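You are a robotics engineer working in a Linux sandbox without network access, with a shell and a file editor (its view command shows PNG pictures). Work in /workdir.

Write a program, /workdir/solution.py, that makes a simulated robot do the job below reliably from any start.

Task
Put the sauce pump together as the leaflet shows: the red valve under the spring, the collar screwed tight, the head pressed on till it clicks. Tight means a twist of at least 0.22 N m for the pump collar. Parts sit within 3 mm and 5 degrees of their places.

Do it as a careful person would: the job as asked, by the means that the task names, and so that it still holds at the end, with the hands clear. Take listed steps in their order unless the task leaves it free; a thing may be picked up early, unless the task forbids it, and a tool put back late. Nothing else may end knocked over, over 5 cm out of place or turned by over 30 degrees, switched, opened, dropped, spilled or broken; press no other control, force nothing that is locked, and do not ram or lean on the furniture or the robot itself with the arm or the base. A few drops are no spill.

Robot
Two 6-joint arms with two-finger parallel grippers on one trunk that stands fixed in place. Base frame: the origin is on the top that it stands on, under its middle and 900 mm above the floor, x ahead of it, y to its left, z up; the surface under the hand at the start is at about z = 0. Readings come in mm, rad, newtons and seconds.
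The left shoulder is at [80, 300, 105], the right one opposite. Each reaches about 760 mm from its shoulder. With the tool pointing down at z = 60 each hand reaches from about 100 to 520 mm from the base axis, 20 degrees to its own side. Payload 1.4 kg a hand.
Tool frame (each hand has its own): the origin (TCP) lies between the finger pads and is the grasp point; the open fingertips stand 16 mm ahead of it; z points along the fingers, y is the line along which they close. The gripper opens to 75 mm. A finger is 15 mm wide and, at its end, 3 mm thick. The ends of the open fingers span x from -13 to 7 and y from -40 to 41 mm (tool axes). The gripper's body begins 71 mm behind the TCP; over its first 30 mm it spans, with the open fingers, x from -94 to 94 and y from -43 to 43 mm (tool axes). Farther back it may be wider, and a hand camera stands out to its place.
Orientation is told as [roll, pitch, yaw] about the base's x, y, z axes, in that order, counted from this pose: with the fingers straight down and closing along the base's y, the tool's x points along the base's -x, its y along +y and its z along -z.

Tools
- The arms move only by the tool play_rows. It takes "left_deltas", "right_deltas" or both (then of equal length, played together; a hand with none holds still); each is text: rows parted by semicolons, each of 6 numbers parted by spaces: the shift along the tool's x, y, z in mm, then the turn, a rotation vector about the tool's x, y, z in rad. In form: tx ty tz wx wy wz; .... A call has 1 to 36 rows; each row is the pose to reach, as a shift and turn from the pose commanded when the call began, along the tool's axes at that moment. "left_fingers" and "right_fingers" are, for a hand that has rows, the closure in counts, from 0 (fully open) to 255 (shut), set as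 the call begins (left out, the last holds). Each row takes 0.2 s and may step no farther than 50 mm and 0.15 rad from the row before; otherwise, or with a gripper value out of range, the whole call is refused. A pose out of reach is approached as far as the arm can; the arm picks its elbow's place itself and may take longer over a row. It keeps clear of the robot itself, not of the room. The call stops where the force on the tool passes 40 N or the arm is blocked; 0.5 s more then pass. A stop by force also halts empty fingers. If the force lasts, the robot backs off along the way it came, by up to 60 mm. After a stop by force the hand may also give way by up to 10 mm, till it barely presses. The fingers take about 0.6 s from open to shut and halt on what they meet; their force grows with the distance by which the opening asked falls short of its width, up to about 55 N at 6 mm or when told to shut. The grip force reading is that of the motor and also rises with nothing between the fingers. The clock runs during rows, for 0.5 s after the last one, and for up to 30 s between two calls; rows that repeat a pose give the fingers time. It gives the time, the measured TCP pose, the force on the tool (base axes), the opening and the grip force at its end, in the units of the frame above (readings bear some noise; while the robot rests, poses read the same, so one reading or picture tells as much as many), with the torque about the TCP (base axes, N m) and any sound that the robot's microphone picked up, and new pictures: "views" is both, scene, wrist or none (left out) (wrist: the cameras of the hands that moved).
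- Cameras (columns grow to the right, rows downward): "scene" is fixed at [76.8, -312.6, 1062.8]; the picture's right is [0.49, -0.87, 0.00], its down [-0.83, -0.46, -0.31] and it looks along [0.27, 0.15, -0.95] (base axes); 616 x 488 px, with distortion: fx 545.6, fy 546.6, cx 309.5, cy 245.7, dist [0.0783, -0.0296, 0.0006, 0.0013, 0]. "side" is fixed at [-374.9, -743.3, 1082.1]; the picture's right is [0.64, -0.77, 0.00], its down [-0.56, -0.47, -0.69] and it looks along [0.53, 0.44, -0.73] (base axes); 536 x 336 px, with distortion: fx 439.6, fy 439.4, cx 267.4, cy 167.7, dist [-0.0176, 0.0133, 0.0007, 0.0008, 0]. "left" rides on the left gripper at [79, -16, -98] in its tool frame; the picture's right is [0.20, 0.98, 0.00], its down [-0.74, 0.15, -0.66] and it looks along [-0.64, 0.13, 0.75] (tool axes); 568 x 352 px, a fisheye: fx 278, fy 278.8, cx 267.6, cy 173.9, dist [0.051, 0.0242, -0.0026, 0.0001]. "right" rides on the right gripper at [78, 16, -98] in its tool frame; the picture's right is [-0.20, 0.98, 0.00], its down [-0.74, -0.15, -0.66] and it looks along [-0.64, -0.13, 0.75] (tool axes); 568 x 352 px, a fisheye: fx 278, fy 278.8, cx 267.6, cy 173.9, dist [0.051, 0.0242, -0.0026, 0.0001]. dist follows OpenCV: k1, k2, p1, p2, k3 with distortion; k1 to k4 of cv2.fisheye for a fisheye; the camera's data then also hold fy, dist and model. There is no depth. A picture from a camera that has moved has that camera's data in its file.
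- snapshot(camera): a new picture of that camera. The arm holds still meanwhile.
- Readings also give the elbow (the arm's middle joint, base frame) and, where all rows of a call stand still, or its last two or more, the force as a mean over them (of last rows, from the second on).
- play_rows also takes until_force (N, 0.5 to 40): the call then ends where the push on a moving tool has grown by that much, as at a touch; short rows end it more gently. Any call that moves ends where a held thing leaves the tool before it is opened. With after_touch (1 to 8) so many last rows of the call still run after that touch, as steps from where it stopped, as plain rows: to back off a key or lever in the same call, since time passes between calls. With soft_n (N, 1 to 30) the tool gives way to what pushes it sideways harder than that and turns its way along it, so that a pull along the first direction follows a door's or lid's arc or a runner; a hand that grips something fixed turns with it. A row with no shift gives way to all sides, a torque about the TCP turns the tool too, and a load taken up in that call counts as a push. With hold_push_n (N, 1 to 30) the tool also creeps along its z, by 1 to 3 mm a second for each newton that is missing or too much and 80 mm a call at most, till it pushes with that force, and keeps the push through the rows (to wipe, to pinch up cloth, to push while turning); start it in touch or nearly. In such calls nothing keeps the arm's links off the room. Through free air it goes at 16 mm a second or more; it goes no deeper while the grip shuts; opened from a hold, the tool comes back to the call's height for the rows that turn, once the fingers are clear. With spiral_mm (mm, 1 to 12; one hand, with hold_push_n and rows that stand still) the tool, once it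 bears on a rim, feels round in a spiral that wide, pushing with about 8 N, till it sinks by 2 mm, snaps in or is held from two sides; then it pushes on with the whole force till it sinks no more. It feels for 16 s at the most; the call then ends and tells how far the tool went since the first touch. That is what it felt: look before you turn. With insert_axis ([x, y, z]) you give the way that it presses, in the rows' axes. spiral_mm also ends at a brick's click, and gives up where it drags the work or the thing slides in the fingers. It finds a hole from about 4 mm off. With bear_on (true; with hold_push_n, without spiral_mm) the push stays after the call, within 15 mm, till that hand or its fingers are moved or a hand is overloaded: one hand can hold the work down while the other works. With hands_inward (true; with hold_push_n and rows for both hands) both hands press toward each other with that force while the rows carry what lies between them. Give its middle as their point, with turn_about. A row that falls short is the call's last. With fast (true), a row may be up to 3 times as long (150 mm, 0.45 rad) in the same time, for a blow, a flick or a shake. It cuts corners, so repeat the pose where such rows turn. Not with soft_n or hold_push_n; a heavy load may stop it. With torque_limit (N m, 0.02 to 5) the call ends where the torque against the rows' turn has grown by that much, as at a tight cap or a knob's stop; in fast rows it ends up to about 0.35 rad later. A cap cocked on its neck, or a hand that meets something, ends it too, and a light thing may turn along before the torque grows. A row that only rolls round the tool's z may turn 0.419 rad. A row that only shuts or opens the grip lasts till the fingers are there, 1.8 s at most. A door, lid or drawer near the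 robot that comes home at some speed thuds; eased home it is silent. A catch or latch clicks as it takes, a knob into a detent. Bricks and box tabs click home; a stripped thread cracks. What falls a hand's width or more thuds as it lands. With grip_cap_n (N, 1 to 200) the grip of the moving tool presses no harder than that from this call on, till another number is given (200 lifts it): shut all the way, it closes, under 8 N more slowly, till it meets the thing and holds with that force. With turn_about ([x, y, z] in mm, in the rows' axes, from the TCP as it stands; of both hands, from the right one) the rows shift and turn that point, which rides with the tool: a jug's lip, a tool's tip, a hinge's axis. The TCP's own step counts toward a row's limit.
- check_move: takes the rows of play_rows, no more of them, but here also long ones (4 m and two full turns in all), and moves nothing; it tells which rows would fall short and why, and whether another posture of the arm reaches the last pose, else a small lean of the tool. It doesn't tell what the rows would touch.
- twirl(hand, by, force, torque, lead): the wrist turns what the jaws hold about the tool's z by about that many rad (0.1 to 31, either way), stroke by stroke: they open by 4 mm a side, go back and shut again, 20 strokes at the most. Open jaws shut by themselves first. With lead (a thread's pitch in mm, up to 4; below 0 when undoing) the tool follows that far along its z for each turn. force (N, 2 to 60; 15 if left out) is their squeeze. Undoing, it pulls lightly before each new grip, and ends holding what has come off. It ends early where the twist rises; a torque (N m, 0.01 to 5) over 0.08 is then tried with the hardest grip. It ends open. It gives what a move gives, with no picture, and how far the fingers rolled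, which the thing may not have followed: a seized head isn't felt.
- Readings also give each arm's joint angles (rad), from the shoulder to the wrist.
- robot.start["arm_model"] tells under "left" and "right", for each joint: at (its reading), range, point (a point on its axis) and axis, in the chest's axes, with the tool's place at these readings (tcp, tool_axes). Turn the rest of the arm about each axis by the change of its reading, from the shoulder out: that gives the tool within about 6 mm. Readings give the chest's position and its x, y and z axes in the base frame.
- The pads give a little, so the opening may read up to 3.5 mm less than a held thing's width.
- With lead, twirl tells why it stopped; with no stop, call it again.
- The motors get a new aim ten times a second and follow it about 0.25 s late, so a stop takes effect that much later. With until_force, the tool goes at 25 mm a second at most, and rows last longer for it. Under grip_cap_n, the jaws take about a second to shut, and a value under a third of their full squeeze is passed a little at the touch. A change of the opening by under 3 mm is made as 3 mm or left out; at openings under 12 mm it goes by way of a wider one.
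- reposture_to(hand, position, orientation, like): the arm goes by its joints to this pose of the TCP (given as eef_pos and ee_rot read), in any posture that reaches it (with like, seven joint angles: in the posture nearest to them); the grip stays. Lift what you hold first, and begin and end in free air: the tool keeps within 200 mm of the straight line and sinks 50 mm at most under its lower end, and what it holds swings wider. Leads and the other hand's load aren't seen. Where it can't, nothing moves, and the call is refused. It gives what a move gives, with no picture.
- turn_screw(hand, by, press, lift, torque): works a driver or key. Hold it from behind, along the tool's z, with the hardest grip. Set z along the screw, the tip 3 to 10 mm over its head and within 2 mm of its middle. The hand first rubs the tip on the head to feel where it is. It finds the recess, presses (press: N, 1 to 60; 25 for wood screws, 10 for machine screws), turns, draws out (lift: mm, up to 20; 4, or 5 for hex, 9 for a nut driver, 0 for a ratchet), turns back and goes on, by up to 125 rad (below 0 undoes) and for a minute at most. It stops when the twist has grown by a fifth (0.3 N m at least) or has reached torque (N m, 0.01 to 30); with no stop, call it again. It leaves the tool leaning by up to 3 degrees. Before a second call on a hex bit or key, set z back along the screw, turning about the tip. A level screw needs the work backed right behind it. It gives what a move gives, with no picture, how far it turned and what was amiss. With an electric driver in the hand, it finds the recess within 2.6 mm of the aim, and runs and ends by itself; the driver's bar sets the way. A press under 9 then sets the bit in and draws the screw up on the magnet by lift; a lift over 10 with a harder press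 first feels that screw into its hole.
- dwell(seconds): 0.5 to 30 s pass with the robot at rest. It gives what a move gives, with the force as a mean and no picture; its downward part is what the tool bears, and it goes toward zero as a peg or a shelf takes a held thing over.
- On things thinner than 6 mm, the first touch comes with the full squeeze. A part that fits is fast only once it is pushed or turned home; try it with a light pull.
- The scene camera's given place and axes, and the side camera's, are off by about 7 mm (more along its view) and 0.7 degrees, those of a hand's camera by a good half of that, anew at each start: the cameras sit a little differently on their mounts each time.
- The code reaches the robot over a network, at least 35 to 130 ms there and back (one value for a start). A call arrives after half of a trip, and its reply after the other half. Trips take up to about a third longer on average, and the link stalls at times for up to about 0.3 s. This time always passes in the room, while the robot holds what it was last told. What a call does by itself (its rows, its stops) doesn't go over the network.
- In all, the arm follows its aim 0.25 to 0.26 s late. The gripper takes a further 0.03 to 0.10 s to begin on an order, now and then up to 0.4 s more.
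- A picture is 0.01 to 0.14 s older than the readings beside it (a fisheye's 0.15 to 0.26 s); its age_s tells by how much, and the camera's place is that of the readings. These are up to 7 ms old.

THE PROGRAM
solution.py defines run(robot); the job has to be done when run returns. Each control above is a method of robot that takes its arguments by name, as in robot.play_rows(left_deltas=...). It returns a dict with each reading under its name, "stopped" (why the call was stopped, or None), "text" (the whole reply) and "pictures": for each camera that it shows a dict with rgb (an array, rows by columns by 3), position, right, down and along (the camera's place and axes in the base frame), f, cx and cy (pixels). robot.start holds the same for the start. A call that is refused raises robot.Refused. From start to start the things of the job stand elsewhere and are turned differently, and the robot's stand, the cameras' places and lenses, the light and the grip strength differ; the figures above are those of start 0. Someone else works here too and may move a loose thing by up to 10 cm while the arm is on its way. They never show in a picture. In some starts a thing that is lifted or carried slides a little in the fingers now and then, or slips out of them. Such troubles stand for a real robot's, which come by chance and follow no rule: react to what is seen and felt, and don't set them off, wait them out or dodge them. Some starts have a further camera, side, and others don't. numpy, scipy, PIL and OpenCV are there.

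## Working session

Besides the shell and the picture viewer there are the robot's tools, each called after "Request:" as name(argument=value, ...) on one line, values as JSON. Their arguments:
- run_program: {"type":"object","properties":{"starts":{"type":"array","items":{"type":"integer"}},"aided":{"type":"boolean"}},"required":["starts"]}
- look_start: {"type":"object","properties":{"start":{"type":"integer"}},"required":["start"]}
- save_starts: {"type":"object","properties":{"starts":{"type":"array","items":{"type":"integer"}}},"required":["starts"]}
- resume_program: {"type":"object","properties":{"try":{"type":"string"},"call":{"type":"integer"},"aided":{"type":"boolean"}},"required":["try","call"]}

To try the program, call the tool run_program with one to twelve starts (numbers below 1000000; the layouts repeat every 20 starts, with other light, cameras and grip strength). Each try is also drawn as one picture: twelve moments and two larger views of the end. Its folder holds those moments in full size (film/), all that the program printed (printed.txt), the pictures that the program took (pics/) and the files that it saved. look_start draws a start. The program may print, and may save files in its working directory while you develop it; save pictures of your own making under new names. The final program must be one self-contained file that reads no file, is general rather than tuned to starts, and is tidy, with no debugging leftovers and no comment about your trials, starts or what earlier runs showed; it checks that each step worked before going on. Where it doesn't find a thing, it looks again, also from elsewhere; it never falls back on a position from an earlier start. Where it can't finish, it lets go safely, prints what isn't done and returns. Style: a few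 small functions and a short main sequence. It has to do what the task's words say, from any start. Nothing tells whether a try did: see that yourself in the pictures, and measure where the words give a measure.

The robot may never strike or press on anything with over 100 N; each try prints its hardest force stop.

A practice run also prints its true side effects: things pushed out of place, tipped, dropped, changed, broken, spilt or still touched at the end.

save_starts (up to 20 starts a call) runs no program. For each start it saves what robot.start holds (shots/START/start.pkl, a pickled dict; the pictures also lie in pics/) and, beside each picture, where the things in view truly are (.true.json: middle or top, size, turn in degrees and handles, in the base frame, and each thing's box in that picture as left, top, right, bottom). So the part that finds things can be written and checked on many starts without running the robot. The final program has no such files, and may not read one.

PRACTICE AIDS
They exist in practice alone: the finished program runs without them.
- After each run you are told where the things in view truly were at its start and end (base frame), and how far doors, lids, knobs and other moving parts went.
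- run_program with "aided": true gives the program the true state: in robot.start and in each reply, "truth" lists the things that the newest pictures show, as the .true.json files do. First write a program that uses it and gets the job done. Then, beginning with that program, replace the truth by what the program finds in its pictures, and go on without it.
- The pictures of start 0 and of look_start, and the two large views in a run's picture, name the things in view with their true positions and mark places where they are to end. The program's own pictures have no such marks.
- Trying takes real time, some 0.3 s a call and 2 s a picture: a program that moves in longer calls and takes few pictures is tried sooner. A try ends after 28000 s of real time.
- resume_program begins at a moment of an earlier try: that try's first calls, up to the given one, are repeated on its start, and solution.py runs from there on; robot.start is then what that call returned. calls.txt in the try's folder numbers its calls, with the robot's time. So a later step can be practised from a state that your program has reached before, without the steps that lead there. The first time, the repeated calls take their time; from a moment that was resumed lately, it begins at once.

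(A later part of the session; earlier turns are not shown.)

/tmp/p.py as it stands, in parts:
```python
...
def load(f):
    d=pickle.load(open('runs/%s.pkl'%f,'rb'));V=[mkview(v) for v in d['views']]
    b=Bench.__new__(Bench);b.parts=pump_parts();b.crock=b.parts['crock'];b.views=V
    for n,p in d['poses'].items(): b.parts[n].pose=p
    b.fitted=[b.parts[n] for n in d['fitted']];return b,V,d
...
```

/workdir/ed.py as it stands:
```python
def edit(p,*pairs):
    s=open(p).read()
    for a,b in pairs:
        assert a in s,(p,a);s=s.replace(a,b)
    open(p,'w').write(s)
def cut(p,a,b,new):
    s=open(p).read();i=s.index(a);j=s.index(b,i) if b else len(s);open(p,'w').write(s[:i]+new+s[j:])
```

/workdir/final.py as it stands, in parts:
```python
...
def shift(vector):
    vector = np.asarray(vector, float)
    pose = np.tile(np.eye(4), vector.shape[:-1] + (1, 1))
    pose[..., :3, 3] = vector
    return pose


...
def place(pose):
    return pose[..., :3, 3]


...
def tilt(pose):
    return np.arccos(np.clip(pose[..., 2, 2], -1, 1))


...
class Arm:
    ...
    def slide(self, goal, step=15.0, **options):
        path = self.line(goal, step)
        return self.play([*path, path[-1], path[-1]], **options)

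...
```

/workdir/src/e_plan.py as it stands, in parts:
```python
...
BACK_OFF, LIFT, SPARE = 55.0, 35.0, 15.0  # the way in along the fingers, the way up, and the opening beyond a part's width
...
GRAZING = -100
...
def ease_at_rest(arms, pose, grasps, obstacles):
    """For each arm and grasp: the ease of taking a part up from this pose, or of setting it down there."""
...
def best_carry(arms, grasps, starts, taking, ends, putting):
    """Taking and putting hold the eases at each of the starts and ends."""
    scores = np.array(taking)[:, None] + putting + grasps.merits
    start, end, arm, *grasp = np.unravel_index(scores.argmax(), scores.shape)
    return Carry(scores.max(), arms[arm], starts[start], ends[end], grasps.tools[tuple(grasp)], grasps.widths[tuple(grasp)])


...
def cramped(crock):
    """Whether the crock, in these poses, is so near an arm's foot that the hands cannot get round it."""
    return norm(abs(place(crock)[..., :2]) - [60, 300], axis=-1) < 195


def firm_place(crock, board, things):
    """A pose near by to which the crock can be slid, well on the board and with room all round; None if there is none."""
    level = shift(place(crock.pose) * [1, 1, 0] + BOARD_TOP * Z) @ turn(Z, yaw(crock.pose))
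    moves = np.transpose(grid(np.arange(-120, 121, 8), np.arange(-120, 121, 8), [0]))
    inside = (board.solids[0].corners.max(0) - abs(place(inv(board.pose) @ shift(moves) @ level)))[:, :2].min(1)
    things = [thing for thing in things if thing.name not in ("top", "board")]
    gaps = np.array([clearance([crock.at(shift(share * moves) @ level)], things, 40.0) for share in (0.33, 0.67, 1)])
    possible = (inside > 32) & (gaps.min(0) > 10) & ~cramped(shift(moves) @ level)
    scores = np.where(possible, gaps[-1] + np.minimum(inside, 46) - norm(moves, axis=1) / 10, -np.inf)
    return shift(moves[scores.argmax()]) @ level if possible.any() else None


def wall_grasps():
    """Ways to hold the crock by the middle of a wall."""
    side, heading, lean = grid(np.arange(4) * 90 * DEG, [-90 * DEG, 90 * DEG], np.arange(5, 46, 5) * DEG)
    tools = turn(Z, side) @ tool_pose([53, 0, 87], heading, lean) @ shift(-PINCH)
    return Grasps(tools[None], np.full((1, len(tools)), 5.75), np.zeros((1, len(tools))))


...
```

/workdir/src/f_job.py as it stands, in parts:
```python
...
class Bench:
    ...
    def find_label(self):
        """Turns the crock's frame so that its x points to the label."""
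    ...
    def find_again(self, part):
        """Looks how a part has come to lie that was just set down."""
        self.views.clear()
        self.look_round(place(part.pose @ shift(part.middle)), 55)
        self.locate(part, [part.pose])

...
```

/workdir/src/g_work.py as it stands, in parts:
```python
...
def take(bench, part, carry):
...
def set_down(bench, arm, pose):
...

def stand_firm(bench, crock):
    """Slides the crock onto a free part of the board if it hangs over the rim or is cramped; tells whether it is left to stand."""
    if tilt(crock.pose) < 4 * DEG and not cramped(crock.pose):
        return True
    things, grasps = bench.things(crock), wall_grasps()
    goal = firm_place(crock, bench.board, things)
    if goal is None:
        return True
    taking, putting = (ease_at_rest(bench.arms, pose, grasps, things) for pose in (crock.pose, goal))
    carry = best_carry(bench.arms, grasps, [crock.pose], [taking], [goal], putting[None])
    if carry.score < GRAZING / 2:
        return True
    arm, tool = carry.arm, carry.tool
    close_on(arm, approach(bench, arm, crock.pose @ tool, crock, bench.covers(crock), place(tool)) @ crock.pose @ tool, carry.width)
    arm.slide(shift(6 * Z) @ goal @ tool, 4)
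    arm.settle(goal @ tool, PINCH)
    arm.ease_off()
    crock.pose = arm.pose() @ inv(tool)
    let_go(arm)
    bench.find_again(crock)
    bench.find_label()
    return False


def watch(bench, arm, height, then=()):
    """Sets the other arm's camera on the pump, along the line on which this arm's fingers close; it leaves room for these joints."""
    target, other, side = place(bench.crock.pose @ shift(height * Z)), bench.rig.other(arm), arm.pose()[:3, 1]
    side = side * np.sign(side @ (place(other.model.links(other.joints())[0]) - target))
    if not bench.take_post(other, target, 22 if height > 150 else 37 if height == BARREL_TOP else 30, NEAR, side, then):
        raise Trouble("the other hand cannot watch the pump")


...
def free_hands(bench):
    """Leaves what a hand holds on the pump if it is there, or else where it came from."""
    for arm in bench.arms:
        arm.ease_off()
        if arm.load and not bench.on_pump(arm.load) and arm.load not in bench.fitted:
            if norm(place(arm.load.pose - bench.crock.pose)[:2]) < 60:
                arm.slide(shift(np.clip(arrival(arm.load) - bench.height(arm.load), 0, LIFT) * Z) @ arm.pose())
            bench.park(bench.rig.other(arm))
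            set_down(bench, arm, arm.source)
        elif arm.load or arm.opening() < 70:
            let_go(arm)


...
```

```bash
cd /workdir; for s in 252 272 292; do echo == $s; awk '/label/{f=1} f' runs/050_start$s/log.txt | grep -v "END\|shares" | cut -c1-200; done
```

```text
== 252
  62 label [ 190. -205.   63.] t11 y85 err [-0.7  0.2  3.4] T t11 y85
  62  firm place [ 239.6 -125.8   12. ]
  66  approach right crock 0.40 [ 1.  -0.9  0.8]
  69    play [ 234.  -215.   125.2] aim [ 234.  -215.   125.2] F [-0.5 -0.6  0.4] T [0.02, 0.04, -0.01] 21.30 [191.0, -205.0, 60.0] 11 85.00
  72    play [ 235.8 -208.8  109.4] aim [ 235.8 -208.8  109.4] F [ 0.5 -1.2  0.3] T [-0.02, 0.03, -0.01] 21.30 [191.0, -205.0, 60.0] 11 85.00
  75    play [ 236.7 -209.7  110.3] aim [ 236.7 -209.7  110.3] F [-0.2 -0.1 -1.1] T [0.01, 0.01, 0.03] 21.30 [191.0, -205.0, 60.0] 11 85.00
  78    play [ 236.3 -209.7  111.1] aim [ 236.3 -209.7  111.1] F [2.7 0.8 2.7] T [-0.43, 0.6, 0.05] 5.90 [191.0, -205.0, 61.0] 11 85.00
  78   closed 5.90 5.75
  81  play [ 258.1 -182.   109.1] aim [ 258.1 -182.   109.1] F [ -5.9 -13.9  22.5] T [0.01, -0.35, 0.18] 5.90 [204.0, -188.0, 75.0] 13 84.00
  82    STOP stopped in row 5 (right hand): the force on the tool passed its limit at 52 N (the readings are from after the stop); the commanded pose is now the me
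  84  play [ 258.2 -184.3  111.7] aim [ 258.2 -184.3  111.7] F [-1.6 -4.3 11. ] T [0.57, -0.56, 0.07] 5.90 [204.0, -187.0, 76.0] 13 83.00
  87  play [ 258.  -184.8  112. ] aim [ 258.2 -184.3  111.7] F [-2.1 -4.   9.9] T [0.53, -0.53, 0.05] 5.90 [204.0, -187.0, 76.0] 13 83.00
  90   play [ 255.4 -184.3  109.9] aim [ 255.4 -184.3  109.9] F [-1.   0.2  0.6] T [-0.04, 0.03, -0.01] 21.00 [197.0, -199.0, 62.0] 4 83.00
  93   play [ 261.7 -189.   163.5] aim [ 261.7 -189.   163.5] F [-1.1  0.2 -1.4] T [0.04, 0.02, 0.0] 20.90 [191.0, -199.0, 60.0] 10 83.00
 100    find crock [([199.0, -198.0], 0.38), ([427.0, 206.0], 0.16)]
 109    find crock [([200.0, -197.0], 0.32), ([499.0, 244.0], 0.24), ([262.0, -304.0], 0.14)]
 109  located crock [ 191. -197.   63.] t10 y82 err [0.5 1.6 3.3] T t10 y83
 118  label [ 191. -197.   63.] t10 y82 err [0.5 1.6 3.3] T t10 y83
 118 FIRM False [ 191. -197.   63.] t10 y82 err [0.5 1.6 3.3] T t10 y83
 118  firm place [ 248.  -117.2   12. ]
 122  approach right crock 0.55 [0.1 0.1 0.6]
 125    play [ 234.8 -209.3  120.7] aim [ 234.8 -209.3  120.7] F [ 0.6 -0.9  2.2] T [-0.02, 0.01, 0.05] 21.10 [191.0, -199.0, 60.0] 10 83.00
 128    play [ 236.6 -204.2  109.5] aim [ 236.6 -204.2  109.5] F [-0.7  0.2 -0.5] T [-0.03, 0.0, -0.02] 21.10 [191.0, -199.0, 60.0] 10 83.00
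 131    play [ 237.  -204.9  109.1] aim [ 237.  -204.9  109.1] F [2.2 0.8 4.1] T [-0.39, 0.47, 0.24] 5.90 [191.0, -199.0, 60.0] 10 83.00
 131   closed 5.90 5.75
 134  play [ 260.4 -175.1  109.7] aim [ 260.4 -175.1  109.7] F [ -6.  -13.4  22.1] T [-0.18, -0.31, 0.19] 5.90 [204.0, -180.0, 77.0] 14 81.00
 135    STOP stopped in row 5 (right hand): the force on the tool passed its limit at 53 N (the readings are from after the stop); the commanded pose is now the me
 137  play [ 260.2 -177.6  111.3] aim [ 260.2 -177.6  111.3] F [-2.6 -4.5 10.5] T [0.47, -0.56, 0.07] 5.90 [205.0, -179.0, 78.0] 14 80.00
 140  play [ 259.8 -178.5  111.3] aim [ 260.2 -177.6  111.3] F [-2.8 -3.9  8.6] T [0.45, -0.56, 0.08] 5.90 [205.0, -179.0, 78.0] 14 80.00
 143   play [ 257.3 -178.2  109. ] aim [ 257.3 -178.2  109. ] F [-1.3 -0.2 -0.1] T [-0.01, -0.01, 0.05] 21.00 [197.0, -193.0, 62.0] 3 81.00
 146   play [ 265.  -181.9  162.8] aim [ 265.  -181.9  162.8] F [-1.5 -0.9 -1. ] T [0.01, -0.01, -0.03] 20.90 [191.0, -192.0, 60.0] 10 81.00
 153    find crock [([198.0, -192.0], 0.38)]
 153  located crock [ 190. -191.   63.] t9 y81 err [-0.6  0.7  3.5] T t10 y81
 162  label [ 190. -191.   63.] t9 y81 err [-0.6  0.7  3.5] T t10 y81
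 162 FIRM False [ 190. -191.   63.] t9 y81 err [-0.6  0.7  3.5] T t10 y81
 162  firm place [ 238.  -119.6   12. ]
 166  approach right crock 0.48 [ 0.3  0.5 -0.2]
 169    play [ 234.7 -201.1  122.8] aim [ 234.7 -201.1  122.8] F [ 0.4 -0.2  0.6] T [-0.04, 0.04, 0.05] 21.10 [191.0, -192.0, 60.0] 10 81.00
 172    play [ 238.1 -199.6  106.5] aim [ 238.1 -199.6  106.5] F [-1.2 -0.5 -0.8] T [0.01, 0.01, -0.01] 21.10 [191.0, -192.0, 60.0] 10 81.00
 175    play [ 237.7 -199.3  108.8] aim [ 237.7 -199.3  108.8] F [0.2 0.2 0.5] T [-0.01, -0.03, 0.0] 21.10 [191.0, -192.0, 60.0] 10 81.00
 178    play [ 237.  -198.9  109.1] aim [ 237.  -198.9  109.1] F [0.1 0.9 0.6] T [-0.05, -0.08, 0.1] 5.90 [191.0, -192.0, 60.0] 10 81.00
 178   closed 5.90 5.75
 181  play [ 257.  -173.7  108. ] aim [ 257.  -173.7  108. ] F [ -6.1 -14.2  19.8] T [-0.03, -0.41, 0.14] 5.90 [203.0, -176.0, 74.0] 12 79.00
 182    STOP stopped in row 4 (right hand): the force on the tool passed its limit at 44 N (the readings are from after the stop); the commanded pose is now the me
 184  play [ 256.8 -175.9  110. ] aim [ 256.8 -175.9  110. ] F [-2.7 -3.3 10.1] T [0.57, -0.61, 0.03] 5.90 [203.0, -175.0, 74.0] 12 79.00
 187  play [ 268.2 -159.5  111.1] aim [ 268.2 -159.5  111.1] F [-1.6 -6.4 27.2] T [0.35, -0.37, 0.09] 5.90 [211.0, -169.0, 84.0] 22 84.00
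 190  play [ 268.2 -159.5  111.1] aim [ 268.2 -159.5  111.1] F [-2.5 -6.3 26.1] T [0.33, -0.36, 0.09] 5.90 [211.0, -169.0, 84.0] 22 84.00
 193   play [ 265.9 -150.8  105.7] aim [ 265.9 -150.8  105.7] F [-4.3 -5.9  9.8] T [0.18, 0.07, 0.1] 21.10 [205.0, -186.0, 68.0] 7 85.00
 196   play [ 296.9 -135.8  151.5] aim [ 296.9 -135.8  151.5] F [-1.1 -0.8 -1.5] T [0.03, -0.03, 0.02] 20.90 [214.0, -188.0, 62.0] 0 90.00
 210    find crock [([216.0, -187.0], 0.33)]
 218    find crock [([214.0, -187.0], 0.3), ([510.0, -0.0], 0.17)]
 218  located crock [ 214. -187.   65.] t0 y89 err [-0.2  0.7  2.5] T t0 y90
 218  label [ 214. -187.   65.] t0 y89 err [-0.2  0.7  2.5] T t0 y90
 218 FIRM False [ 214. -187.   65.] t0 y89 err [-0.2  0.7  2.5] T t0 y90
 218  firm place [ 245.8 -131.3   12. ]
 226  approach left crock 0.43 [ 3.  -0.8  0.8]
 229    play [ 163.8 -180.9  114.6] aim [ 163.8 -180.9  114.6] F [-0.1  0.8  0.6] T [0.06, 0.0, -0.01] 21.10 [214.0, -188.0, 62.0] 0 90.00
 232    play [ 164.4 -186.7  101.6] aim [ 164.4 -186.7  101.6] F [-0.7  4.  -1.6] T [0.04, 0.03, 0.02] 21.10 [214.0, -188.0, 62.0] 0 90.00
 235    play [ 162.6 -186.5  100.8] aim [ 162.6 -186.5  100.8] F [-1.1  5.1 -0.4] T [-0.22, 0.1, 0.06] 5.90 [214.0, -188.0, 62.0] 0 90.00
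 235   closed 5.90 5.75
 238  play [ 181.8 -144.5  110.4] aim [ 181.8 -144.5  110.4] F [-3.9 -5.8 -1.9] T [0.12, -0.07, -0.39] 5.90 [228.0, -165.0, 64.0] 2 84.00
 241  play [ 183.  -144.3  108.8] aim [ 183.  -144.3  108.8] F [-7.4 -6.2  0.6] T [-0.12, -0.03, -0.73] 5.90 [229.0, -166.0, 65.0] 2 86.00
 244  play [ 188.  -141.5  110.5] aim [ 188.  -141.5  110.5] F [-13.6  -9.4   9.8] T [0.04, -0.42, -0.55] 5.90 [232.0, -166.0, 68.0] 5 87.00
 247  play [ 188.  -141.5  110.5] aim [ 188.  -141.5  110.5] F [-12.4  -9.3   8.8] T [0.02, -0.38, -0.57] 5.90 [232.0, -166.0, 68.0] 5 88.00
 250   play [ 190.2 -125.   101.3] aim [ 190.2 -125.   101.3] F [-7.9 -6.2  5.6] T [0.07, -0.09, -0.35] 21.60 [228.0, -163.0, 62.0] 0 82.00
 253   play [206.7 -78.4 139.1] aim [206.7 -78.4 139.1] F [ 0.4 -1.2 -0.3] T [-0.05, 0.02, 0.01] 20.90 [226.0, -150.0, 62.0] 0 70.00
 263    find crock [([226.0, -149.0], 0.4)]
 263  located crock [ 226. -149.   65.] t0 y70 err [-0.1  0.9  3.3] T t0 y70
 263  label [ 226. -149.   65.] t0 y70 err [-0.1  0.9  3.3] T t0 y70
 263 FIRM False [ 226. -149.   65.] t0 y70 err [-0.1  0.9  3.3] T t0 y70
 263 FIRM True [ 226. -149.   65.] t0 y70 err [-0.1  0.9  3.3] T t0 y70
 263 OOPS ['File "solution 15 run', 'h_main 20 run', 'File "solution 6 stop'] KeyboardInterrupt: enough
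== 272
  63 label [ 191. -205.   65.] t10 y85 err [0.  0.2 4.5] T t11 y85
  63  firm place [ 239.9 -125.2   12. ]
  67  approach right crock 0.47 [ 1.4  0.3 -0.3]
  70    play [ 234.8 -213.9  120.2] aim [ 234.8 -213.9  120.2] F [ 0.1 -1.4  1.5] T [0.01, 0.06, 0.0] 20.40 [191.0, -205.0, 60.0] 11 85.00
  73    play [ 238.6 -208.5  111.2] aim [ 238.6 -208.5  111.2] F [0.7 0.1 1.7] T [0.01, 0.02, 0.04] 20.40 [191.0, -205.0, 60.0] 11 85.00
  76    play [ 238.  -208.3  110.4] aim [ 238.  -208.3  110.4] F [ 0.9 -0.9  0.7] T [-0.03, 0.01, 0.0] 20.40 [191.0, -205.0, 60.0] 11 85.00
  79    play [ 237.5 -208.9  109.5] aim [ 237.5 -208.9  109.5] F [-1.1 -1.8  3.7] T [0.15, 0.1, 0.33] 5.90 [191.0, -205.0, 60.0] 10 85.00
  79   closed 5.90 5.75
  82  play [ 258.8 -180.9  108.9] aim [ 258.8 -180.9  108.9] F [ -5.6 -14.9  21.6] T [-0.06, -0.32, 0.18] 5.90 [203.0, -187.0, 76.0] 13 83.00
  83    STOP stopped in row 5 (right hand): the force on the tool passed its limit at 52 N (the readings are from after the stop); the commanded pose is now the me
  85  play [ 258.6 -183.2  111.4] aim [ 258.6 -183.2  111.4] F [-1.6 -4.3 10.5] T [0.52, -0.54, 0.07] 5.90 [203.0, -186.0, 76.0] 14 83.00
  88  play [ 258.2 -183.7  111.8] aim [ 258.6 -183.2  111.4] F [-2.5 -3.2  9.4] T [0.5, -0.6, 0.0] 5.90 [203.0, -186.0, 76.0] 13 83.00
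  91   play [ 254.7 -183.6  110.2] aim [ 254.7 -183.6  110.2] F [-0.9 -1.2  0.8] T [-0.04, 0.04, 0.02] 21.00 [194.0, -199.0, 61.0] 3 81.00
  94   play [ 262.3 -187.4  163. ] aim [ 262.3 -187.4  163. ] F [-2.2  0.1 -1.5] T [0.01, -0.01, -0.03] 21.00 [189.0, -198.0, 60.0] 10 81.00
 101    find crock [([196.0, -196.0], 0.39), ([491.0, 76.0], 0.16)]
 101  located crock [ 189. -197.   64.] t8 y81 err [-0.2  1.4  4.1] T t10 y81
 110  label [ 189. -197.   64.] t8 y81 err [-0.2  1.4  4.1] T t10 y81
 110 FIRM False [ 189. -197.   64.] t8 y81 err [-0.2  1.4  4.1] T t10 y81
 110  firm place [ 244.  -116.5   12. ]
 114  approach right crock 0.51 [ 0.8 -0.2 -0.3]
 117    play [ 234.2 -212.1  121.3] aim [ 234.2 -212.1  121.3] F [-0.6 -0.6  0.9] T [-0.02, -0.01, -0.01] 21.00 [189.0, -198.0, 60.0] 10 81.00
 120    play [ 235.8 -206.2  105.5] aim [ 235.8 -206.2  105.5] F [-0.1 -0.4 -0.6] T [0.03, 0.01, 0.02] 21.00 [189.0, -198.0, 60.0] 10 81.00
 123    play [ 236.2 -204.8  109.4] aim [ 236.2 -204.8  109.4] F [0.6 0.2 0.5] T [0.01, 0.04, 0.02] 21.00 [189.0, -198.0, 60.0] 10 81.00
 126    play [ 235.6 -205.2  109.8] aim [ 235.6 -205.2  109.8] F [ 1.7 -0.2  1.7] T [-0.07, 0.36, 0.25] 5.90 [189.0, -198.0, 60.0] 10 81.00
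 126   closed 5.90 5.75
 129  play [ 257.9 -176.6  109.3] aim [ 257.9 -176.6  109.3] F [ -5.7 -14.6  26.6] T [0.0, -0.32, 0.13] 5.90 [201.0, -180.0, 77.0] 14 79.00
 130    STOP stopped in row 3 (right hand): the force on the tool passed its limit at 47 N (the readings are from after the stop); the commanded pose is now the me
 132  play [ 257.1 -179.2  112.2] aim [ 257.1 -179.2  112.2] F [-2.  -3.9  8.6] T [0.53, -0.6, 0.06] 5.90 [201.0, -179.0, 77.0] 14 79.00
 135  play [ 270.9 -160.1  113.9] aim [ 270.9 -160.1  113.9] F [-1.2 -5.9 26.6] T [0.24, -0.27, 0.1] 5.90 [212.0, -172.0, 88.0] 26 85.00
 138  play [ 270.9 -160.   114.1] aim [ 270.9 -160.1  113.9] F [-2.3 -5.8 27.4] T [0.2, -0.26, 0.09] 5.90 [212.0, -172.0, 88.0] 26 85.00
 141   play [ 265.4 -145.6  105.5] aim [ 265.4 -145.6  105.5] F [-5.  -4.5  7. ] T [0.08, 0.1, 0.14] 21.30 [201.0, -183.0, 74.0] 14 83.00
 144   play [ 303.3 -129.2  149.9] aim [ 303.3 -129.2  149.9] F [-1.6 -0.5 -0.4] T [0.04, 0.04, -0.05] 21.00 [213.0, -189.0, 62.0] 0 88.00
 158    find crock [([217.0, -188.0], 0.33), ([453.0, 179.0], 0.17)]
 167    find crock [([214.0, -188.0], 0.29)]
 167  located crock [ 214. -188.   65.] t0 y87 err [0.6 0.6 3.2] T t0 y88
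 167  label [ 214. -188.   65.] t0 y87 err [0.6 0.6 3.2] T t0 y88
 167 FIRM False [ 214. -188.   65.] t0 y87 err [0.6 0.6 3.2] T t0 y88
 167  firm place [ 245.6 -132.4   12. ]
 175  approach left crock 0.46 [ 2.  -2.4  0.5]
 178    play [ 166.9 -180.4  115. ] aim [ 166.9 -180.4  115. ] F [0.5 0.6 1.3] T [0.03, 0.03, -0.02] 21.00 [213.0, -189.0, 62.0] 0 88.00
 181    play [ 161.9 -188.3  100.7] aim [ 161.9 -188.3  100.7] F [ 0.1  0.6 -0.3] T [-0.01, -0.02, -0.01] 21.00 [213.0, -189.0, 62.0] 0 88.00
 184    play [ 163.1 -189.7  103.2] aim [ 163.1 -189.7  103.2] F [ 0.5 -2.9  1.1] T [0.04, -0.03, 0.0] 21.00 [213.0, -189.0, 62.0] 0 88.00
 187    play [ 162.7 -187.6  101.6] aim [ 162.7 -187.6  101.6] F [ 1.5 -4.3  0.3] T [0.01, 0.0, 0.01] 21.00 [213.0, -189.0, 62.0] 0 88.00
 190    play [ 161.9 -187.7  101. ] aim [ 161.9 -187.7  101. ] F [-0.2  2.7 -0.5] T [-0.39, 0.04, 0.17] 5.90 [213.0, -189.0, 62.0] 0 88.00
 190   closed 5.90 5.75
 193  play [ 179.6 -143.5  107.5] aim [ 179.6 -143.5  107.5] F [-3.2 -6.9 -3.8] T [-0.08, 0.12, -0.44] 5.90 [225.0, -154.0, 67.0] 4 82.00
 196  play [ 193.1 -130.2  100.8] aim [ 193.1 -130.2  100.8] F [-2.3 -3.9 -7.6] T [-0.54, 0.29, -0.44] 5.90 [242.0, -133.0, 62.0] 0 88.00
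 199  play [ 193.2 -129.5  100.1] aim [ 193.2 -129.5  100.1] F [-2.4 -6.4  0.2] T [0.17, 0.32, -0.36] 5.90 [242.0, -133.0, 62.0] 0 88.00
 202  play [ 193.2 -129.5  100.1] aim [ 193.2 -129.5  100.1] F [-1.7 -6.6  0.2] T [0.18, 0.27, -0.4] 5.90 [242.0, -133.0, 62.0] 0 88.00
 205   play [ 199.7 -119.1   97.1] aim [ 199.7 -119.1   97.1] F [-1.7 -3.1  0.8] T [-0.02, 0.03, -0.03] 21.00 [242.0, -133.0, 62.0] 0 88.00
 208   play [199.2 -92.3 145.3] aim [199.2 -92.3 145.3] F [-0.2 -0.1 -1.3] T [-0.03, -0.01, 0.0] 21.00 [242.0, -133.0, 62.0] 0 88.00
 218    find crock [([243.0, -133.0], 0.38), ([138.0, 185.0], 0.19)]
 218  located crock [ 243. -132.   65.] t1 y88 err [1.4 0.7 2.7] T t0 y88
 218  label [ 243. -132.   65.] t1 y88 err [1.4 0.7 2.7] T t0 y88
 218 FIRM False [ 243. -132.   65.] t1 y88 err [1.4 0.7 2.7] T t0 y88
 218 FIRM True [ 243. -132.   65.] t1 y88 err [1.4 0.7 2.7] T t0 y88
 218 OOPS ['File "solution 15 run', 'h_main 20 run', 'File "solution 6 stop'] KeyboardInterrupt: enough
== 292
  70 label [ 191. -205.   63.] t10 y85 err [0.1 0.1 3.1] T t11 y85
  70  firm place [ 239.6 -124.9   12. ]
  74  approach right crock 0.51 [0.9 1.1 0.4]
  77    play [ 235.5 -211.6  123. ] aim [ 235.5 -211.6  123. ] F [ 0.  -0.5  0.7] T [-0.01, 0.05, 0.0] 20.70 [191.0, -205.0, 60.0] 11 85.00
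  80    play [ 237.9 -209.3  108.9] aim [ 237.9 -209.3  108.9] F [-0.8 -0.3 -0.2] T [-0.01, 0.0, 0.01] 20.70 [191.0, -205.0, 60.0] 11 85.00
  83    play [ 237.8 -208.2  108.2] aim [ 237.8 -208.2  108.2] F [ 0.7  0.2 -1.6] T [0.01, 0.01, 0.04] 20.70 [191.0, -205.0, 60.0] 11 85.00
  86    play [ 237.8 -207.8  108.2] aim [ 237.8 -207.8  108.2] F [-1.2 -3.1  0.6] T [0.37, -0.13, 0.13] 5.90 [191.0, -205.0, 60.0] 10 85.00
  86   closed 5.90 5.75
  89  play [ 258.5 -180.6  108.8] aim [ 258.5 -180.6  108.8] F [ -4.7 -15.   20.4] T [-0.12, -0.33, 0.18] 5.90 [203.0, -187.0, 76.0] 13 84.00
  90    STOP stopped in row 5 (right hand): the force on the tool passed its limit at 50 N (the readings are from after the stop); the commanded pose is now the me
  92  play [ 258.4 -182.2  109.9] aim [ 258.4 -182.2  109.9] F [-3.  -3.3  9.4] T [0.5, -0.53, 0.04] 5.90 [203.0, -185.0, 76.0] 14 82.00
  95  play [ 270.2 -163.3  112.4] aim [ 270.2 -163.3  112.4] F [-1.4 -6.9 25.7] T [0.19, -0.27, 0.1] 5.90 [213.0, -178.0, 87.0] 25 89.00
  98  play [ 270.2 -163.3  112.4] aim [ 270.2 -163.3  112.4] F [-0.8 -6.7 25.9] T [0.24, -0.23, 0.08] 5.90 [213.0, -178.0, 87.0] 25 89.00
 101   play [ 264.1 -152.9  105.8] aim [ 264.1 -152.9  105.8] F [-5.4 -5.   8.7] T [0.07, 0.11, 0.15] 21.40 [204.0, -194.0, 71.0] 10 88.00
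 104   play [ 299.2 -135.3  150.8] aim [ 299.2 -135.3  150.8] F [-0.9 -0.6 -1.2] T [-0.05, -0.04, -0.01] 21.10 [208.0, -200.0, 62.0] 0 89.00
 111    find crock [([209.0, -200.0], 0.43), ([480.0, -2.0], 0.16), ([479.0, 228.0], 0.11)]
 111  located crock [ 209. -200.   64.] t0 y89 err [1.1 0.4 2.4] T t0 y89
 118  label [ 209. -200.   64.] t0 y89 err [1.1 0.4 2.4] T t0 y89
 118 FIRM False [ 209. -200.   64.] t0 y89 err [1.1 0.4 2.4] T t0 y89
 118  firm place [ 249.1 -135.6   12. ]
 126  approach left crock 0.43 [ 3.5 -1.5  0.8]
 129    play [ 160.7 -191.6  113.5] aim [ 160.7 -191.6  113.5] F [-0.9  1.5  0.4] T [0.03, 0.0, -0.04] 20.70 [208.0, -200.0, 62.0] 0 89.00
 132    play [ 160.8 -199.6  103.3] aim [ 160.8 -199.6  103.3] F [-0.1  3.7 -0.3] T [0.04, 0.01, -0.04] 20.70 [208.0, -200.0, 62.0] 0 89.00
 135    play [ 160.5 -200.6  103.4] aim [ 160.5 -200.6  103.4] F [0.  2.1 0.4] T [0.02, 0.0, -0.02] 20.70 [208.0, -200.0, 62.0] 0 89.00
 138    play [ 159.3 -198.9   98.9] aim [ 159.3 -198.9   98.9] F [ 0.1 -0.8  0.5] T [0.06, 0.03, -0.01] 20.70 [208.0, -200.0, 62.0] 0 89.00
 141    play [ 160.3 -203.4  105.5] aim [ 160.3 -203.4  105.5] F [ 0.1  0.9 -1.4] T [-0.02, -0.01, 0.0] 20.70 [208.0, -200.0, 62.0] 0 89.00
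 144    play [ 159.1 -198.9  101.1] aim [ 159.1 -198.9  101.1] F [ 0.8 -4.   0.9] T [0.0, -0.02, 0.01] 20.70 [208.0, -200.0, 62.0] 0 89.00
 147    play [ 157.8 -198.9  101.3] aim [ 157.8 -198.9  101.3] F [ 0.4 -4.   0.1] T [0.19, 0.12, 0.18] 5.90 [208.0, -200.0, 62.0] 0 89.00
 147   closed 5.90 5.75
 150  play [ 188.5 -143.   104.4] aim [ 188.5 -143.   104.4] F [-1.8 -7.7 -5.7] T [-0.01, 0.08, -0.44] 5.90 [236.0, -151.0, 65.0] 2 84.00
 153  play [ 192.4 -137.8  102.2] aim [ 192.4 -137.8  102.2] F [-2.1 -6.  -5.6] T [-0.08, 0.18, -0.49] 5.90 [241.0, -143.0, 64.0] 2 87.00
 156  play [ 195.5 -135.2  101.5] aim [ 195.5 -135.2  101.5] F [-3.5 -3.8 -6. ] T [-0.08, 0.17, -0.42] 5.90 [244.0, -138.0, 64.0] 1 88.00
 159  play [ 196.6 -134.8  100.9] aim [ 196.6 -134.8  100.9] F [-5.3 -6.2  1.7] T [0.31, -0.24, -0.25] 5.90 [244.0, -138.0, 64.0] 1 88.00
 162  play [ 196.6 -134.8  100.9] aim [ 196.6 -134.8  100.9] F [-7.1 -5.2  1.5] T [0.31, -0.32, -0.26] 5.90 [244.0, -138.0, 63.0] 1 89.00
 165   play [ 202.3 -127.7   97.2] aim [ 202.3 -127.7   97.2] F [-1.8 -0.9  1. ] T [-0.02, 0.03, -0.05] 21.10 [244.0, -139.0, 62.0] 0 88.00
 168   play [202.9 -93.8 144. ] aim [202.9 -93.8 144. ] F [ 0.  -0.1 -0.6] T [-0.05, -0.04, -0.01] 21.10 [244.0, -139.0, 62.0] 0 88.00
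 178    find crock [([248.0, -139.0], 0.31), ([187.0, 117.0], 0.2), ([490.0, 23.0], 0.18)]
 178  located crock [ 246. -139.   64.] t1 y88 err [2.5 0.2 1.8] T t0 y88
 178  label [ 246. -139.   64.] t1 y88 err [2.5 0.2 1.8] T t0 y88
 178 FIRM False [ 246. -139.   64.] t1 y88 err [2.5 0.2 1.8] T t0 y88
 178 FIRM True [ 246. -139.   64.] t1 y88 err [2.5 0.2 1.8] T t0 y88
 178 OOPS ['File "solution 15 run', 'h_main 20 run', 'File "solution 6 stop'] KeyboardInterrupt: enough
```

```bash
cd /workdir && cat > p1.py <<'EOF'
from ed import *
cut('src/g_work.py','def stand_firm(','def watch(','''def stand_firm(bench, crock):
    """Sets the crock on a free part of the board if it hangs over the rim or is cramped; tells whether it is left as it stands."""
    things, grasps = bench.things(crock), wall_grasps()
    goal = firm_place(crock, bench.board, things) if tilt(crock.pose) > 4 * DEG or cramped(crock.pose) else None
    if goal is None:
        return True
    taking, putting = (ease_at_rest(bench.arms, pose, grasps, things) for pose in (crock.pose, goal))
    carry = best_carry(bench.arms, grasps, [crock.pose], [taking], [goal], putting[None])
    if carry.score < GRAZING / 2:
        return True
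    take(bench, crock, carry)
    for pose in (crock.pose, goal):
        carry.arm.slide(shift(LIFT * Z) @ pose @ inv(carry.arm.hold), 6)
    set_down(bench, carry.arm, goal)
    bench.find_again(crock)
    bench.find_label()
    return False


''')
edit('src/g_work.py',('            if norm(place(arm.load.pose - bench.crock.pose)[:2]) < 60:','            if arm.load.gates and norm(place(arm.load.pose - bench.crock.pose)[:2]) < 60:'))
edit('src/e_plan.py',('to which the crock can be slid,','to which the crock can be taken,'))
EOF
python p1.py
```

```text
(no output)
```

Request:
run_program(starts=[252,272,312], aided=true)

```text
start 252: the program ran to its end; ended at 253 s after 118 calls; force stops 0; side effects: none; picture: runs/051_start252/film.png
truly, at the start (base frame, mm): sauce crock middle [191.0, -205.0, 60.0], turned 85.0 degrees; crock lid middle [275.0, 108.0, 25.0], turned -22.0 degrees; pump barrel middle [321.0, -33.0, 60.0], turned 81.0 degrees; foot valve middle [496.0, 134.0, 8.0], turned -56.0 degrees; return spring middle [500.0, -31.0, 9.0], turned -96.0 degrees; pump plunger middle [410.0, -195.0, 60.0], turned -90.0 degrees; portion ring middle [302.0, -232.0, 18.0], turned 13.0 degrees; portion ring middle [313.0, -284.0, 18.0], turned 144.0 degrees; pump collar middle [353.0, -96.0, 25.0], turned 11.0 degrees; pump head middle [444.0, -321.0, 24.0], turned 34.0 degrees; roasted bean jar middle [410.0, 300.0, 50.0], turned -90.0 degrees; cup of grounds middle [370.0, 430.0, 33.0], turned -90.0 degrees; print key middle [593.0, -210.0, 79.0], slid to -0.0 (shut 0.0, open 3.0); probe thermometer middle [249.0, 393.0, 9.0], turned -100.0 degrees; sauce pump leaflet middle [636.0, 173.0, 133.0], turned -83.0 degrees;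 pump drying board middle [335.0, -70.0, 14.0], turned -90.0 degrees
truly, at the end (base frame, mm): sauce crock middle [245.0, -125.0, 62.0], turned 85.0 degrees; crock lid middle [275.0, 108.0, 25.0], turned -22.0 degrees; pump barrel middle [321.0, -33.0, 60.0], turned 81.0 degrees; foot valve middle [496.0, 134.0, 8.0], turned -56.0 degrees; return spring middle [500.0, -31.0, 9.0], turned -96.0 degrees; pump plunger middle [410.0, -195.0, 60.0], turned -90.0 degrees; portion ring middle [302.0, -232.0, 18.0], turned 13.0 degrees; portion ring middle [313.0, -284.0, 18.0], turned 144.0 degrees; pump collar middle [353.0, -96.0, 25.0], turned 11.0 degrees; pump head middle [444.0, -321.0, 24.0], turned 34.0 degrees; pump drying board middle [335.0, -70.0, 14.0], turned -90.0 degrees; teal t-shirt middle [98.0, 684.0, 32.0], its own corners (two of the hem, then the upper outer ends) [[19.0, 679.0, 1.0], [91.0, 689.0, 1.0], [148.0, 586.0, 1.0], [43.0, 761.0, 1.0]], the middle of its top edge [182.0, 662.0, 5.0], 20% lying open; bench brush middle [250.0, 620.0, 7.0], turned -82.0 degrees; probe thermometer middle [249.0, 393.0, 9.0], turned -100.0 degrees; print key middle [593.0, -210.0, 79.0], slid to -0.0 (shut 0.0, open 3.0); cup of grounds middle [370.0, 430.0, 33.0], turned -90.0 degrees
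truly, parts that move: print key slides from 0 (shut) to 3 (open) mm: -0 at the start, -0 to -0 on the way, -0 at the end; label printer cover turns from 0 (shut) to 95 (open) degrees: -0 at the start, -0 to -0 on the way, -0 at the end; sealer jaw turns from -24 (shut) to 0 (open) degrees: -24 at the start, -24 to -24 on the way, -24 at the end; grinder crank turns from 0 (shut) to 360 (open) degrees: -0 at the start, -0 to -0 on the way, -0 at the end
OOPS ['File "solution 15 run', 'h_main 20 run', 'File "solution 6 stop'] KeyboardInterrupt: enough

start 272: the program ran to its end; ended at 273 s after 129 calls; force stops 0; side effects: none; picture: runs/051_start272/film.png
truly, at the start (base frame, mm): sauce crock middle [191.0, -205.0, 60.0], turned 85.0 degrees; crock lid middle [275.0, 108.0, 25.0], turned -22.0 degrees; pump barrel middle [321.0, -33.0, 60.0], turned 81.0 degrees; foot valve middle [496.0, 134.0, 8.0], turned -56.0 degrees; return spring middle [500.0, -31.0, 9.0], turned -96.0 degrees; pump plunger middle [410.0, -195.0, 60.0], turned -90.0 degrees; portion ring middle [302.0, -232.0, 18.0], turned 13.0 degrees; portion ring middle [313.0, -284.0, 18.0], turned 144.0 degrees; pump collar middle [353.0, -96.0, 25.0], turned 11.0 degrees; pump head middle [444.0, -321.0, 24.0], turned 34.0 degrees; roasted bean jar middle [410.0, 300.0, 50.0], turned -90.0 degrees; cup of grounds middle [370.0, 430.0, 33.0], turned -90.0 degrees; print key middle [593.0, -210.0, 79.0], slid to -0.0 (shut 0.0, open 3.0); probe thermometer middle [249.0, 393.0, 9.0], turned -100.0 degrees; sauce pump leaflet middle [636.0, 173.0, 133.0], turned -83.0 degrees; pump drying board middle [335.0, -70.0, 14.0], turned -90.0 degrees
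truly, at the end (base frame, mm): sauce crock middle [249.0, -129.0, 62.0], turned 85.0 degrees; crock lid middle [275.0, 108.0, 25.0], turned -22.0 degrees; pump barrel middle [321.0, -33.0, 60.0], turned 81.0 degrees; foot valve middle [496.0, 134.0, 8.0], turned -56.0 degrees; return spring middle [500.0, -31.0, 9.0], turned -96.0 degrees; pump plunger middle [410.0, -195.0, 60.0], turned -90.0 degrees; portion ring middle [302.0, -232.0, 18.0], turned 13.0 degrees; portion ring middle [313.0, -284.0, 18.0], turned 144.0 degrees; pump collar middle [353.0, -96.0, 25.0], turned 11.0 degrees; pump head middle [444.0, -321.0, 24.0], turned 34.0 degrees; pump drying board middle [335.0, -70.0, 14.0], turned -90.0 degrees; teal t-shirt middle [98.0, 684.0, 32.0], its own corners (two of the hem, then the upper outer ends) [[19.0, 679.0, 1.0], [91.0, 689.0, 1.0], [148.0, 586.0, 1.0], [43.0, 761.0, 1.0]], the middle of its top edge [182.0, 662.0, 5.0], 20% lying open; bench brush middle [250.0, 620.0, 7.0], turned -82.0 degrees; probe thermometer middle [249.0, 393.0, 9.0], turned -100.0 degrees; print key middle [593.0, -210.0, 79.0], slid to -0.0 (shut 0.0, open 3.0); cup of grounds middle [370.0, 430.0, 33.0], turned -90.0 degrees
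truly, parts that move: print key slides from 0 (shut) to 3 (open) mm: -0 at the start, -0 to -0 on the way, -0 at the end; label printer cover turns from 0 (shut) to 95 (open) degrees: -0 at the start, -0 to -0 on the way, -0 at the end; sealer jaw turns from -24 (shut) to 0 (open) degrees: -24 at the start, -24 to -24 on the way, -24 at the end; grinder crank turns from 0 (shut) to 360 (open) degrees: -0 at the start, -0 to -0 on the way, -0 at the end
OOPS ['File "solution 15 run', 'h_main 20 run', 'File "solution 6 stop'] KeyboardInterrupt: enough

start 312: the program ran to its end; ended at 306 s after 138 calls; force stops 0; side effects: none; picture: runs/051_start312/film.png
truly, at the start (base frame, mm): sauce crock middle [191.0, -205.0, 60.0], turned 85.0 degrees; crock lid middle [275.0, 108.0, 25.0], turned -22.0 degrees; pump barrel middle [321.0, -33.0, 60.0], turned 81.0 degrees; foot valve middle [496.0, 134.0, 8.0], turned -56.0 degrees; return spring middle [500.0, -31.0, 9.0], turned -96.0 degrees; pump plunger middle [410.0, -195.0, 60.0], turned -90.0 degrees; portion ring middle [302.0, -232.0, 18.0], turned 13.0 degrees; portion ring middle [313.0, -284.0, 18.0], turned 144.0 degrees; pump collar middle [353.0, -96.0, 25.0], turned 11.0 degrees; pump head middle [444.0, -321.0, 24.0], turned 34.0 degrees; roasted bean jar middle [410.0, 300.0, 50.0], turned -90.0 degrees; cup of grounds middle [370.0, 430.0, 33.0], turned -90.0 degrees; print key middle [593.0, -210.0, 79.0], slid to -0.0 (shut 0.0, open 3.0); probe thermometer middle [249.0, 393.0, 9.0], turned -100.0 degrees; sauce pump leaflet middle [636.0, 173.0, 133.0], turned -83.0 degrees; pump drying board middle [335.0, -70.0, 14.0], turned -90.0 degrees
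truly, at the end (base frame, mm): sauce crock middle [245.0, -129.0, 62.0], turned 85.0 degrees; crock lid middle [275.0, 108.0, 25.0], turned -22.0 degrees; pump barrel middle [321.0, -33.0, 60.0], turned 81.0 degrees; foot valve middle [496.0, 134.0, 8.0], turned -56.0 degrees; return spring middle [500.0, -31.0, 9.0], turned -96.0 degrees; pump plunger middle [410.0, -195.0, 60.0], turned -90.0 degrees; portion ring middle [302.0, -232.0, 18.0], turned 13.0 degrees; portion ring middle [313.0, -284.0, 18.0], turned 144.0 degrees; pump collar middle [353.0, -96.0, 25.0], turned 11.0 degrees; pump head middle [444.0, -321.0, 24.0], turned 34.0 degrees; pump drying board middle [335.0, -70.0, 14.0], turned -90.0 degrees; teal t-shirt middle [98.0, 684.0, 32.0], its own corners (two of the hem, then the upper outer ends) [[19.0, 679.0, 1.0], [91.0, 689.0, 1.0], [148.0, 586.0, 1.0], [43.0, 761.0, 1.0]], the middle of its top edge [182.0, 662.0, 5.0], 20% lying open; bench brush middle [250.0, 620.0, 7.0], turned -82.0 degrees; probe thermometer middle [249.0, 393.0, 9.0], turned -100.0 degrees; print key middle [593.0, -210.0, 79.0], slid to -0.0 (shut 0.0, open 3.0); cup of grounds middle [370.0, 430.0, 33.0], turned -90.0 degrees
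truly, parts that move: print key slides from 0 (shut) to 3 (open) mm: -0 at the start, -0 to -0 on the way, -0 at the end; label printer cover turns from 0 (shut) to 95 (open) degrees: -0 at the start, -0 to -0 on the way, -0 at the end; sealer jaw turns from -24 (shut) to 0 (open) degrees: -24 at the start, -24 to -24 on the way, -24 at the end; grinder crank turns from 0 (shut) to 360 (open) degrees: -0 at the start, -0 to -0 on the way, -0 at the end
OOPS ['File "solution 15 run', 'h_main 20 run', 'File "solution 6 stop'] KeyboardInterrupt: enough
```

```bash
cd /workdir; for s in 252 272 312; do echo == $s; awk '/closed/{f=1} f' runs/051_start$s/log.txt | grep -v "END\|shares\|find crock\|label" | sed 's/aim \[[^]]*\]//' | cut -c1-170; done
```

```text
== 252
  74   closed 6.30 5.75
  77  play [ 228.6 -212.2  145.1]  F [ -1.1  -0.5 -13.7] T [-0.06, -0.46, -0.01] 5.90 [184.0, -212.0, 89.0] 12 85.00
  80  play [ 302.  -134.1  139.8]  F [ -2.6  -1.2 -14.2] T [-0.14, -0.58, -0.02] 5.90 [252.0, -130.0, 92.0] 4 85.00
  80  SET_DOWN
  83   play [ 295.9 -131.   113.8]  F [  1.8   0.4 -10.8] T [-0.15, -0.61, -0.02] 5.90 [246.0, -125.0, 67.0] 3 85.00
  86   play [ 293.2 -131.6  113. ]  F [  2.6   1.1 -10.9] T [-0.16, -0.63, 0.05] 5.90 [243.0, -127.0, 66.0] 3 85.00
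  89    play [ 293.7 -131.2  110.3]  F [ 2.3 -0.2  1.8] T [-0.64, 0.25, 0.06] 5.90 [243.0, -126.0, 65.0] 2 85.00
  92    play [ 294.4 -129.   108.1]  F [ 3.  -0.6  5.9] T [-0.56, 0.61, 0.23] 5.90 [244.0, -125.0, 63.0] 2 85.00
  95    play [ 295.3 -128.4  108.9]  F [-0.3 -1.3 -3.3] T [-0.26, 0.16, 0.18] 5.90 [244.0, -125.0, 63.0] 2 85.00
  95   lower f5 left 13.7 maxF 5 [-0.3 -1.3 -3.3] off [1.7 4. ]
  98    play [ 291.4 -123.2  109.8]  F [0.9 0.  0. ] T [-0.01, 0.03, 0.0] 20.90 [245.0, -125.0, 62.0] 0 85.00
 101    play [ 286.4 -143.9  162.1]  F [-0.2  0.1 -1. ] T [0.0, -0.03, -0.01] 20.90 [245.0, -125.0, 62.0] 0 85.00
 115  located crock [ 244. -122.   67.] t3 y85 err [-0.9  3.4  5. ] T t0 y85
 115 FIRM False [ 244. -122.   67.] t3 y85 err [-0.9  3.4  5. ] T t0 y85
 115 FIRM True [ 244. -122.   67.] t3 y85 err [-0.9  3.4  5. ] T t0 y85
 115 OOPS ['File "solution 15 run', 'h_main 20 run', 'File "solution 6 stop'] KeyboardInterrupt: enough
== 272
  83   closed 5.90 5.75
  86  play [ 238.3 -191.6  128.3]  F [ -1.7   5.8 -14.1] T [-0.1, -0.51, 0.0] 5.90 [191.0, -183.0, 78.0] 12 85.00
  89  play [ 305.3 -127.9  123.7]  F [  1.3  -3.6 -11.2] T [0.04, -0.66, 0.03] 5.90 [252.0, -124.0, 80.0] 3 85.00
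  89  SET_DOWN
  92   play [ 301.9 -130.   110.6]  F [  2.7  -4.2 -10.9] T [0.06, -0.71, 0.03] 5.90 [248.0, -127.0, 68.0] 2 85.00
  95    play [ 300.1 -129.8  106.9]  F [  1.7  -4.1 -11.6] T [0.07, -0.68, 0.03] 5.90 [247.0, -126.0, 65.0] 1 85.00
  98    play [ 299.1 -130.   105.8]  F [ 3.2 -3.4 -5. ] T [0.49, -0.29, -0.16] 5.90 [247.0, -126.0, 64.0] 2 85.00
 101    play [ 300.4 -130.2  105.3]  F [-1.7  2.7 -8.8] T [0.32, -0.41, -0.08] 5.90 [247.0, -126.0, 64.0] 2 85.00
 104    play [ 300.3 -129.6  104.1]  F [ 0.8  0.5 -5.2] T [0.36, -0.24, 0.02] 5.90 [248.0, -125.0, 64.0] 1 85.00
 107    play [ 300.  -130.6  105.8]  F [ -0.4   1.1 -10.8] T [0.24, -0.56, -0.16] 5.90 [248.0, -125.0, 64.0] 1 85.00
 110    play [ 299.8 -132.3  108.6]  F [  1.3  -2.9 -11.6] T [0.04, -0.72, -0.02] 5.90 [247.0, -128.0, 66.0] 2 85.00
 110   lower f5 left 16.6 maxF 0 [  1.3  -2.9 -11.6] off [-0.2 -3.7]
 113    play [ 294.2 -147.4  122.6]  F [ 0.3  0.2 -1.4] T [0.05, -0.02, -0.02] 21.00 [249.0, -129.0, 62.0] 0 85.00
 116    play [ 297.7 -112.1  166. ]  F [ 0.2 -1.3 -0.8] T [-0.03, -0.02, 0.03] 21.00 [249.0, -129.0, 62.0] 0 85.00
 126  located crock [ 249. -129.   66.] t1 y85 err [-0.1  0.4  3.5] T t0 y85
 126 FIRM False [ 249. -129.   66.] t1 y85 err [-0.1  0.4  3.5] T t0 y85
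 126 FIRM True [ 249. -129.   66.] t1 y85 err [-0.1  0.4  3.5] T t0 y85
 126 OOPS ['File "solution 15 run', 'h_main 20 run', 'File "solution 6 stop'] KeyboardInterrupt: enough
== 312
  88   closed 5.80 5.75
  91  play [ 232.2 -215.2  138.6]  F [  0.3  -0.8 -14.4] T [-0.07, -0.48, -0.01] 5.80 [186.0, -212.0, 88.0] 11 85.00
  94  play [ 301.  -140.9  138.3]  F [ -2.2  -1.2 -13.4] T [-0.14, -0.63, 0.02] 5.80 [250.0, -135.0, 95.0] 3 85.00
  94  SET_DOWN
  97   play [ 296.5 -134.5  113.3]  F [  1.5   0.9 -11. ] T [-0.18, -0.6, 0.04] 5.80 [246.0, -128.0, 71.0] 3 84.00
 100    play [ 294.2 -135.7  106.8]  F [  0.7   0.2 -12. ] T [-0.19, -0.58, -0.02] 5.80 [243.0, -129.0, 65.0] 2 85.00
 103    play [ 294.3 -136.   105.5]  F [ 2.8  0.1 -6.5] T [0.01, -0.23, 0.09] 5.80 [243.0, -129.0, 63.0] 2 85.00
 106    play [ 294.2 -136.2  104.9]  F [ 2.5  1.6 -1.4] T [-0.55, 0.1, 0.03] 5.80 [243.0, -129.0, 63.0] 2 85.00
 109    play [ 294.6 -136.2  104.1]  F [3.9 0.9 3.8] T [-0.57, 0.51, 0.1] 5.80 [243.0, -129.0, 63.0] 2 85.00
 112    play [ 294.4 -136.1  103.7]  F [4.8 0.6 6.8] T [-0.64, 0.7, 0.18] 5.80 [244.0, -129.0, 63.0] 2 85.00
 115    play [ 295.1 -135.5  105.3]  F [-0.4 -2.  -7. ] T [-0.05, -0.2, 0.05] 5.80 [243.0, -129.0, 63.0] 2 85.00
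 115   lower f5 left 11.4 maxF 6 [-0.4 -2.  -7. ] off [2.  2.8]
 118    play [ 291.3 -129.7  106.9]  F [-0.3 -0.8 -0.8] T [-0.01, -0.03, 0.01] 20.80 [245.0, -129.0, 62.0] 0 85.00
 121    play [ 285.4 -150.5  159.2]  F [ 0.3 -0.6 -1.5] T [0.0, -0.02, -0.04] 20.80 [245.0, -129.0, 62.0] 0 85.00
 135  located crock [ 246. -129.   65.] t1 y84 err [ 1.2 -0.3  3. ] T t0 y85
 135 FIRM False [ 246. -129.   65.] t1 y84 err [ 1.2 -0.3  3. ] T t0 y85
 135 FIRM True [ 246. -129.   65.] t1 y84 err [ 1.2 -0.3  3. ] T t0 y85
 135 OOPS ['File "solution 15 run', 'h_main 20 run', 'File "solution 6 stop'] KeyboardInterrupt: enough
```

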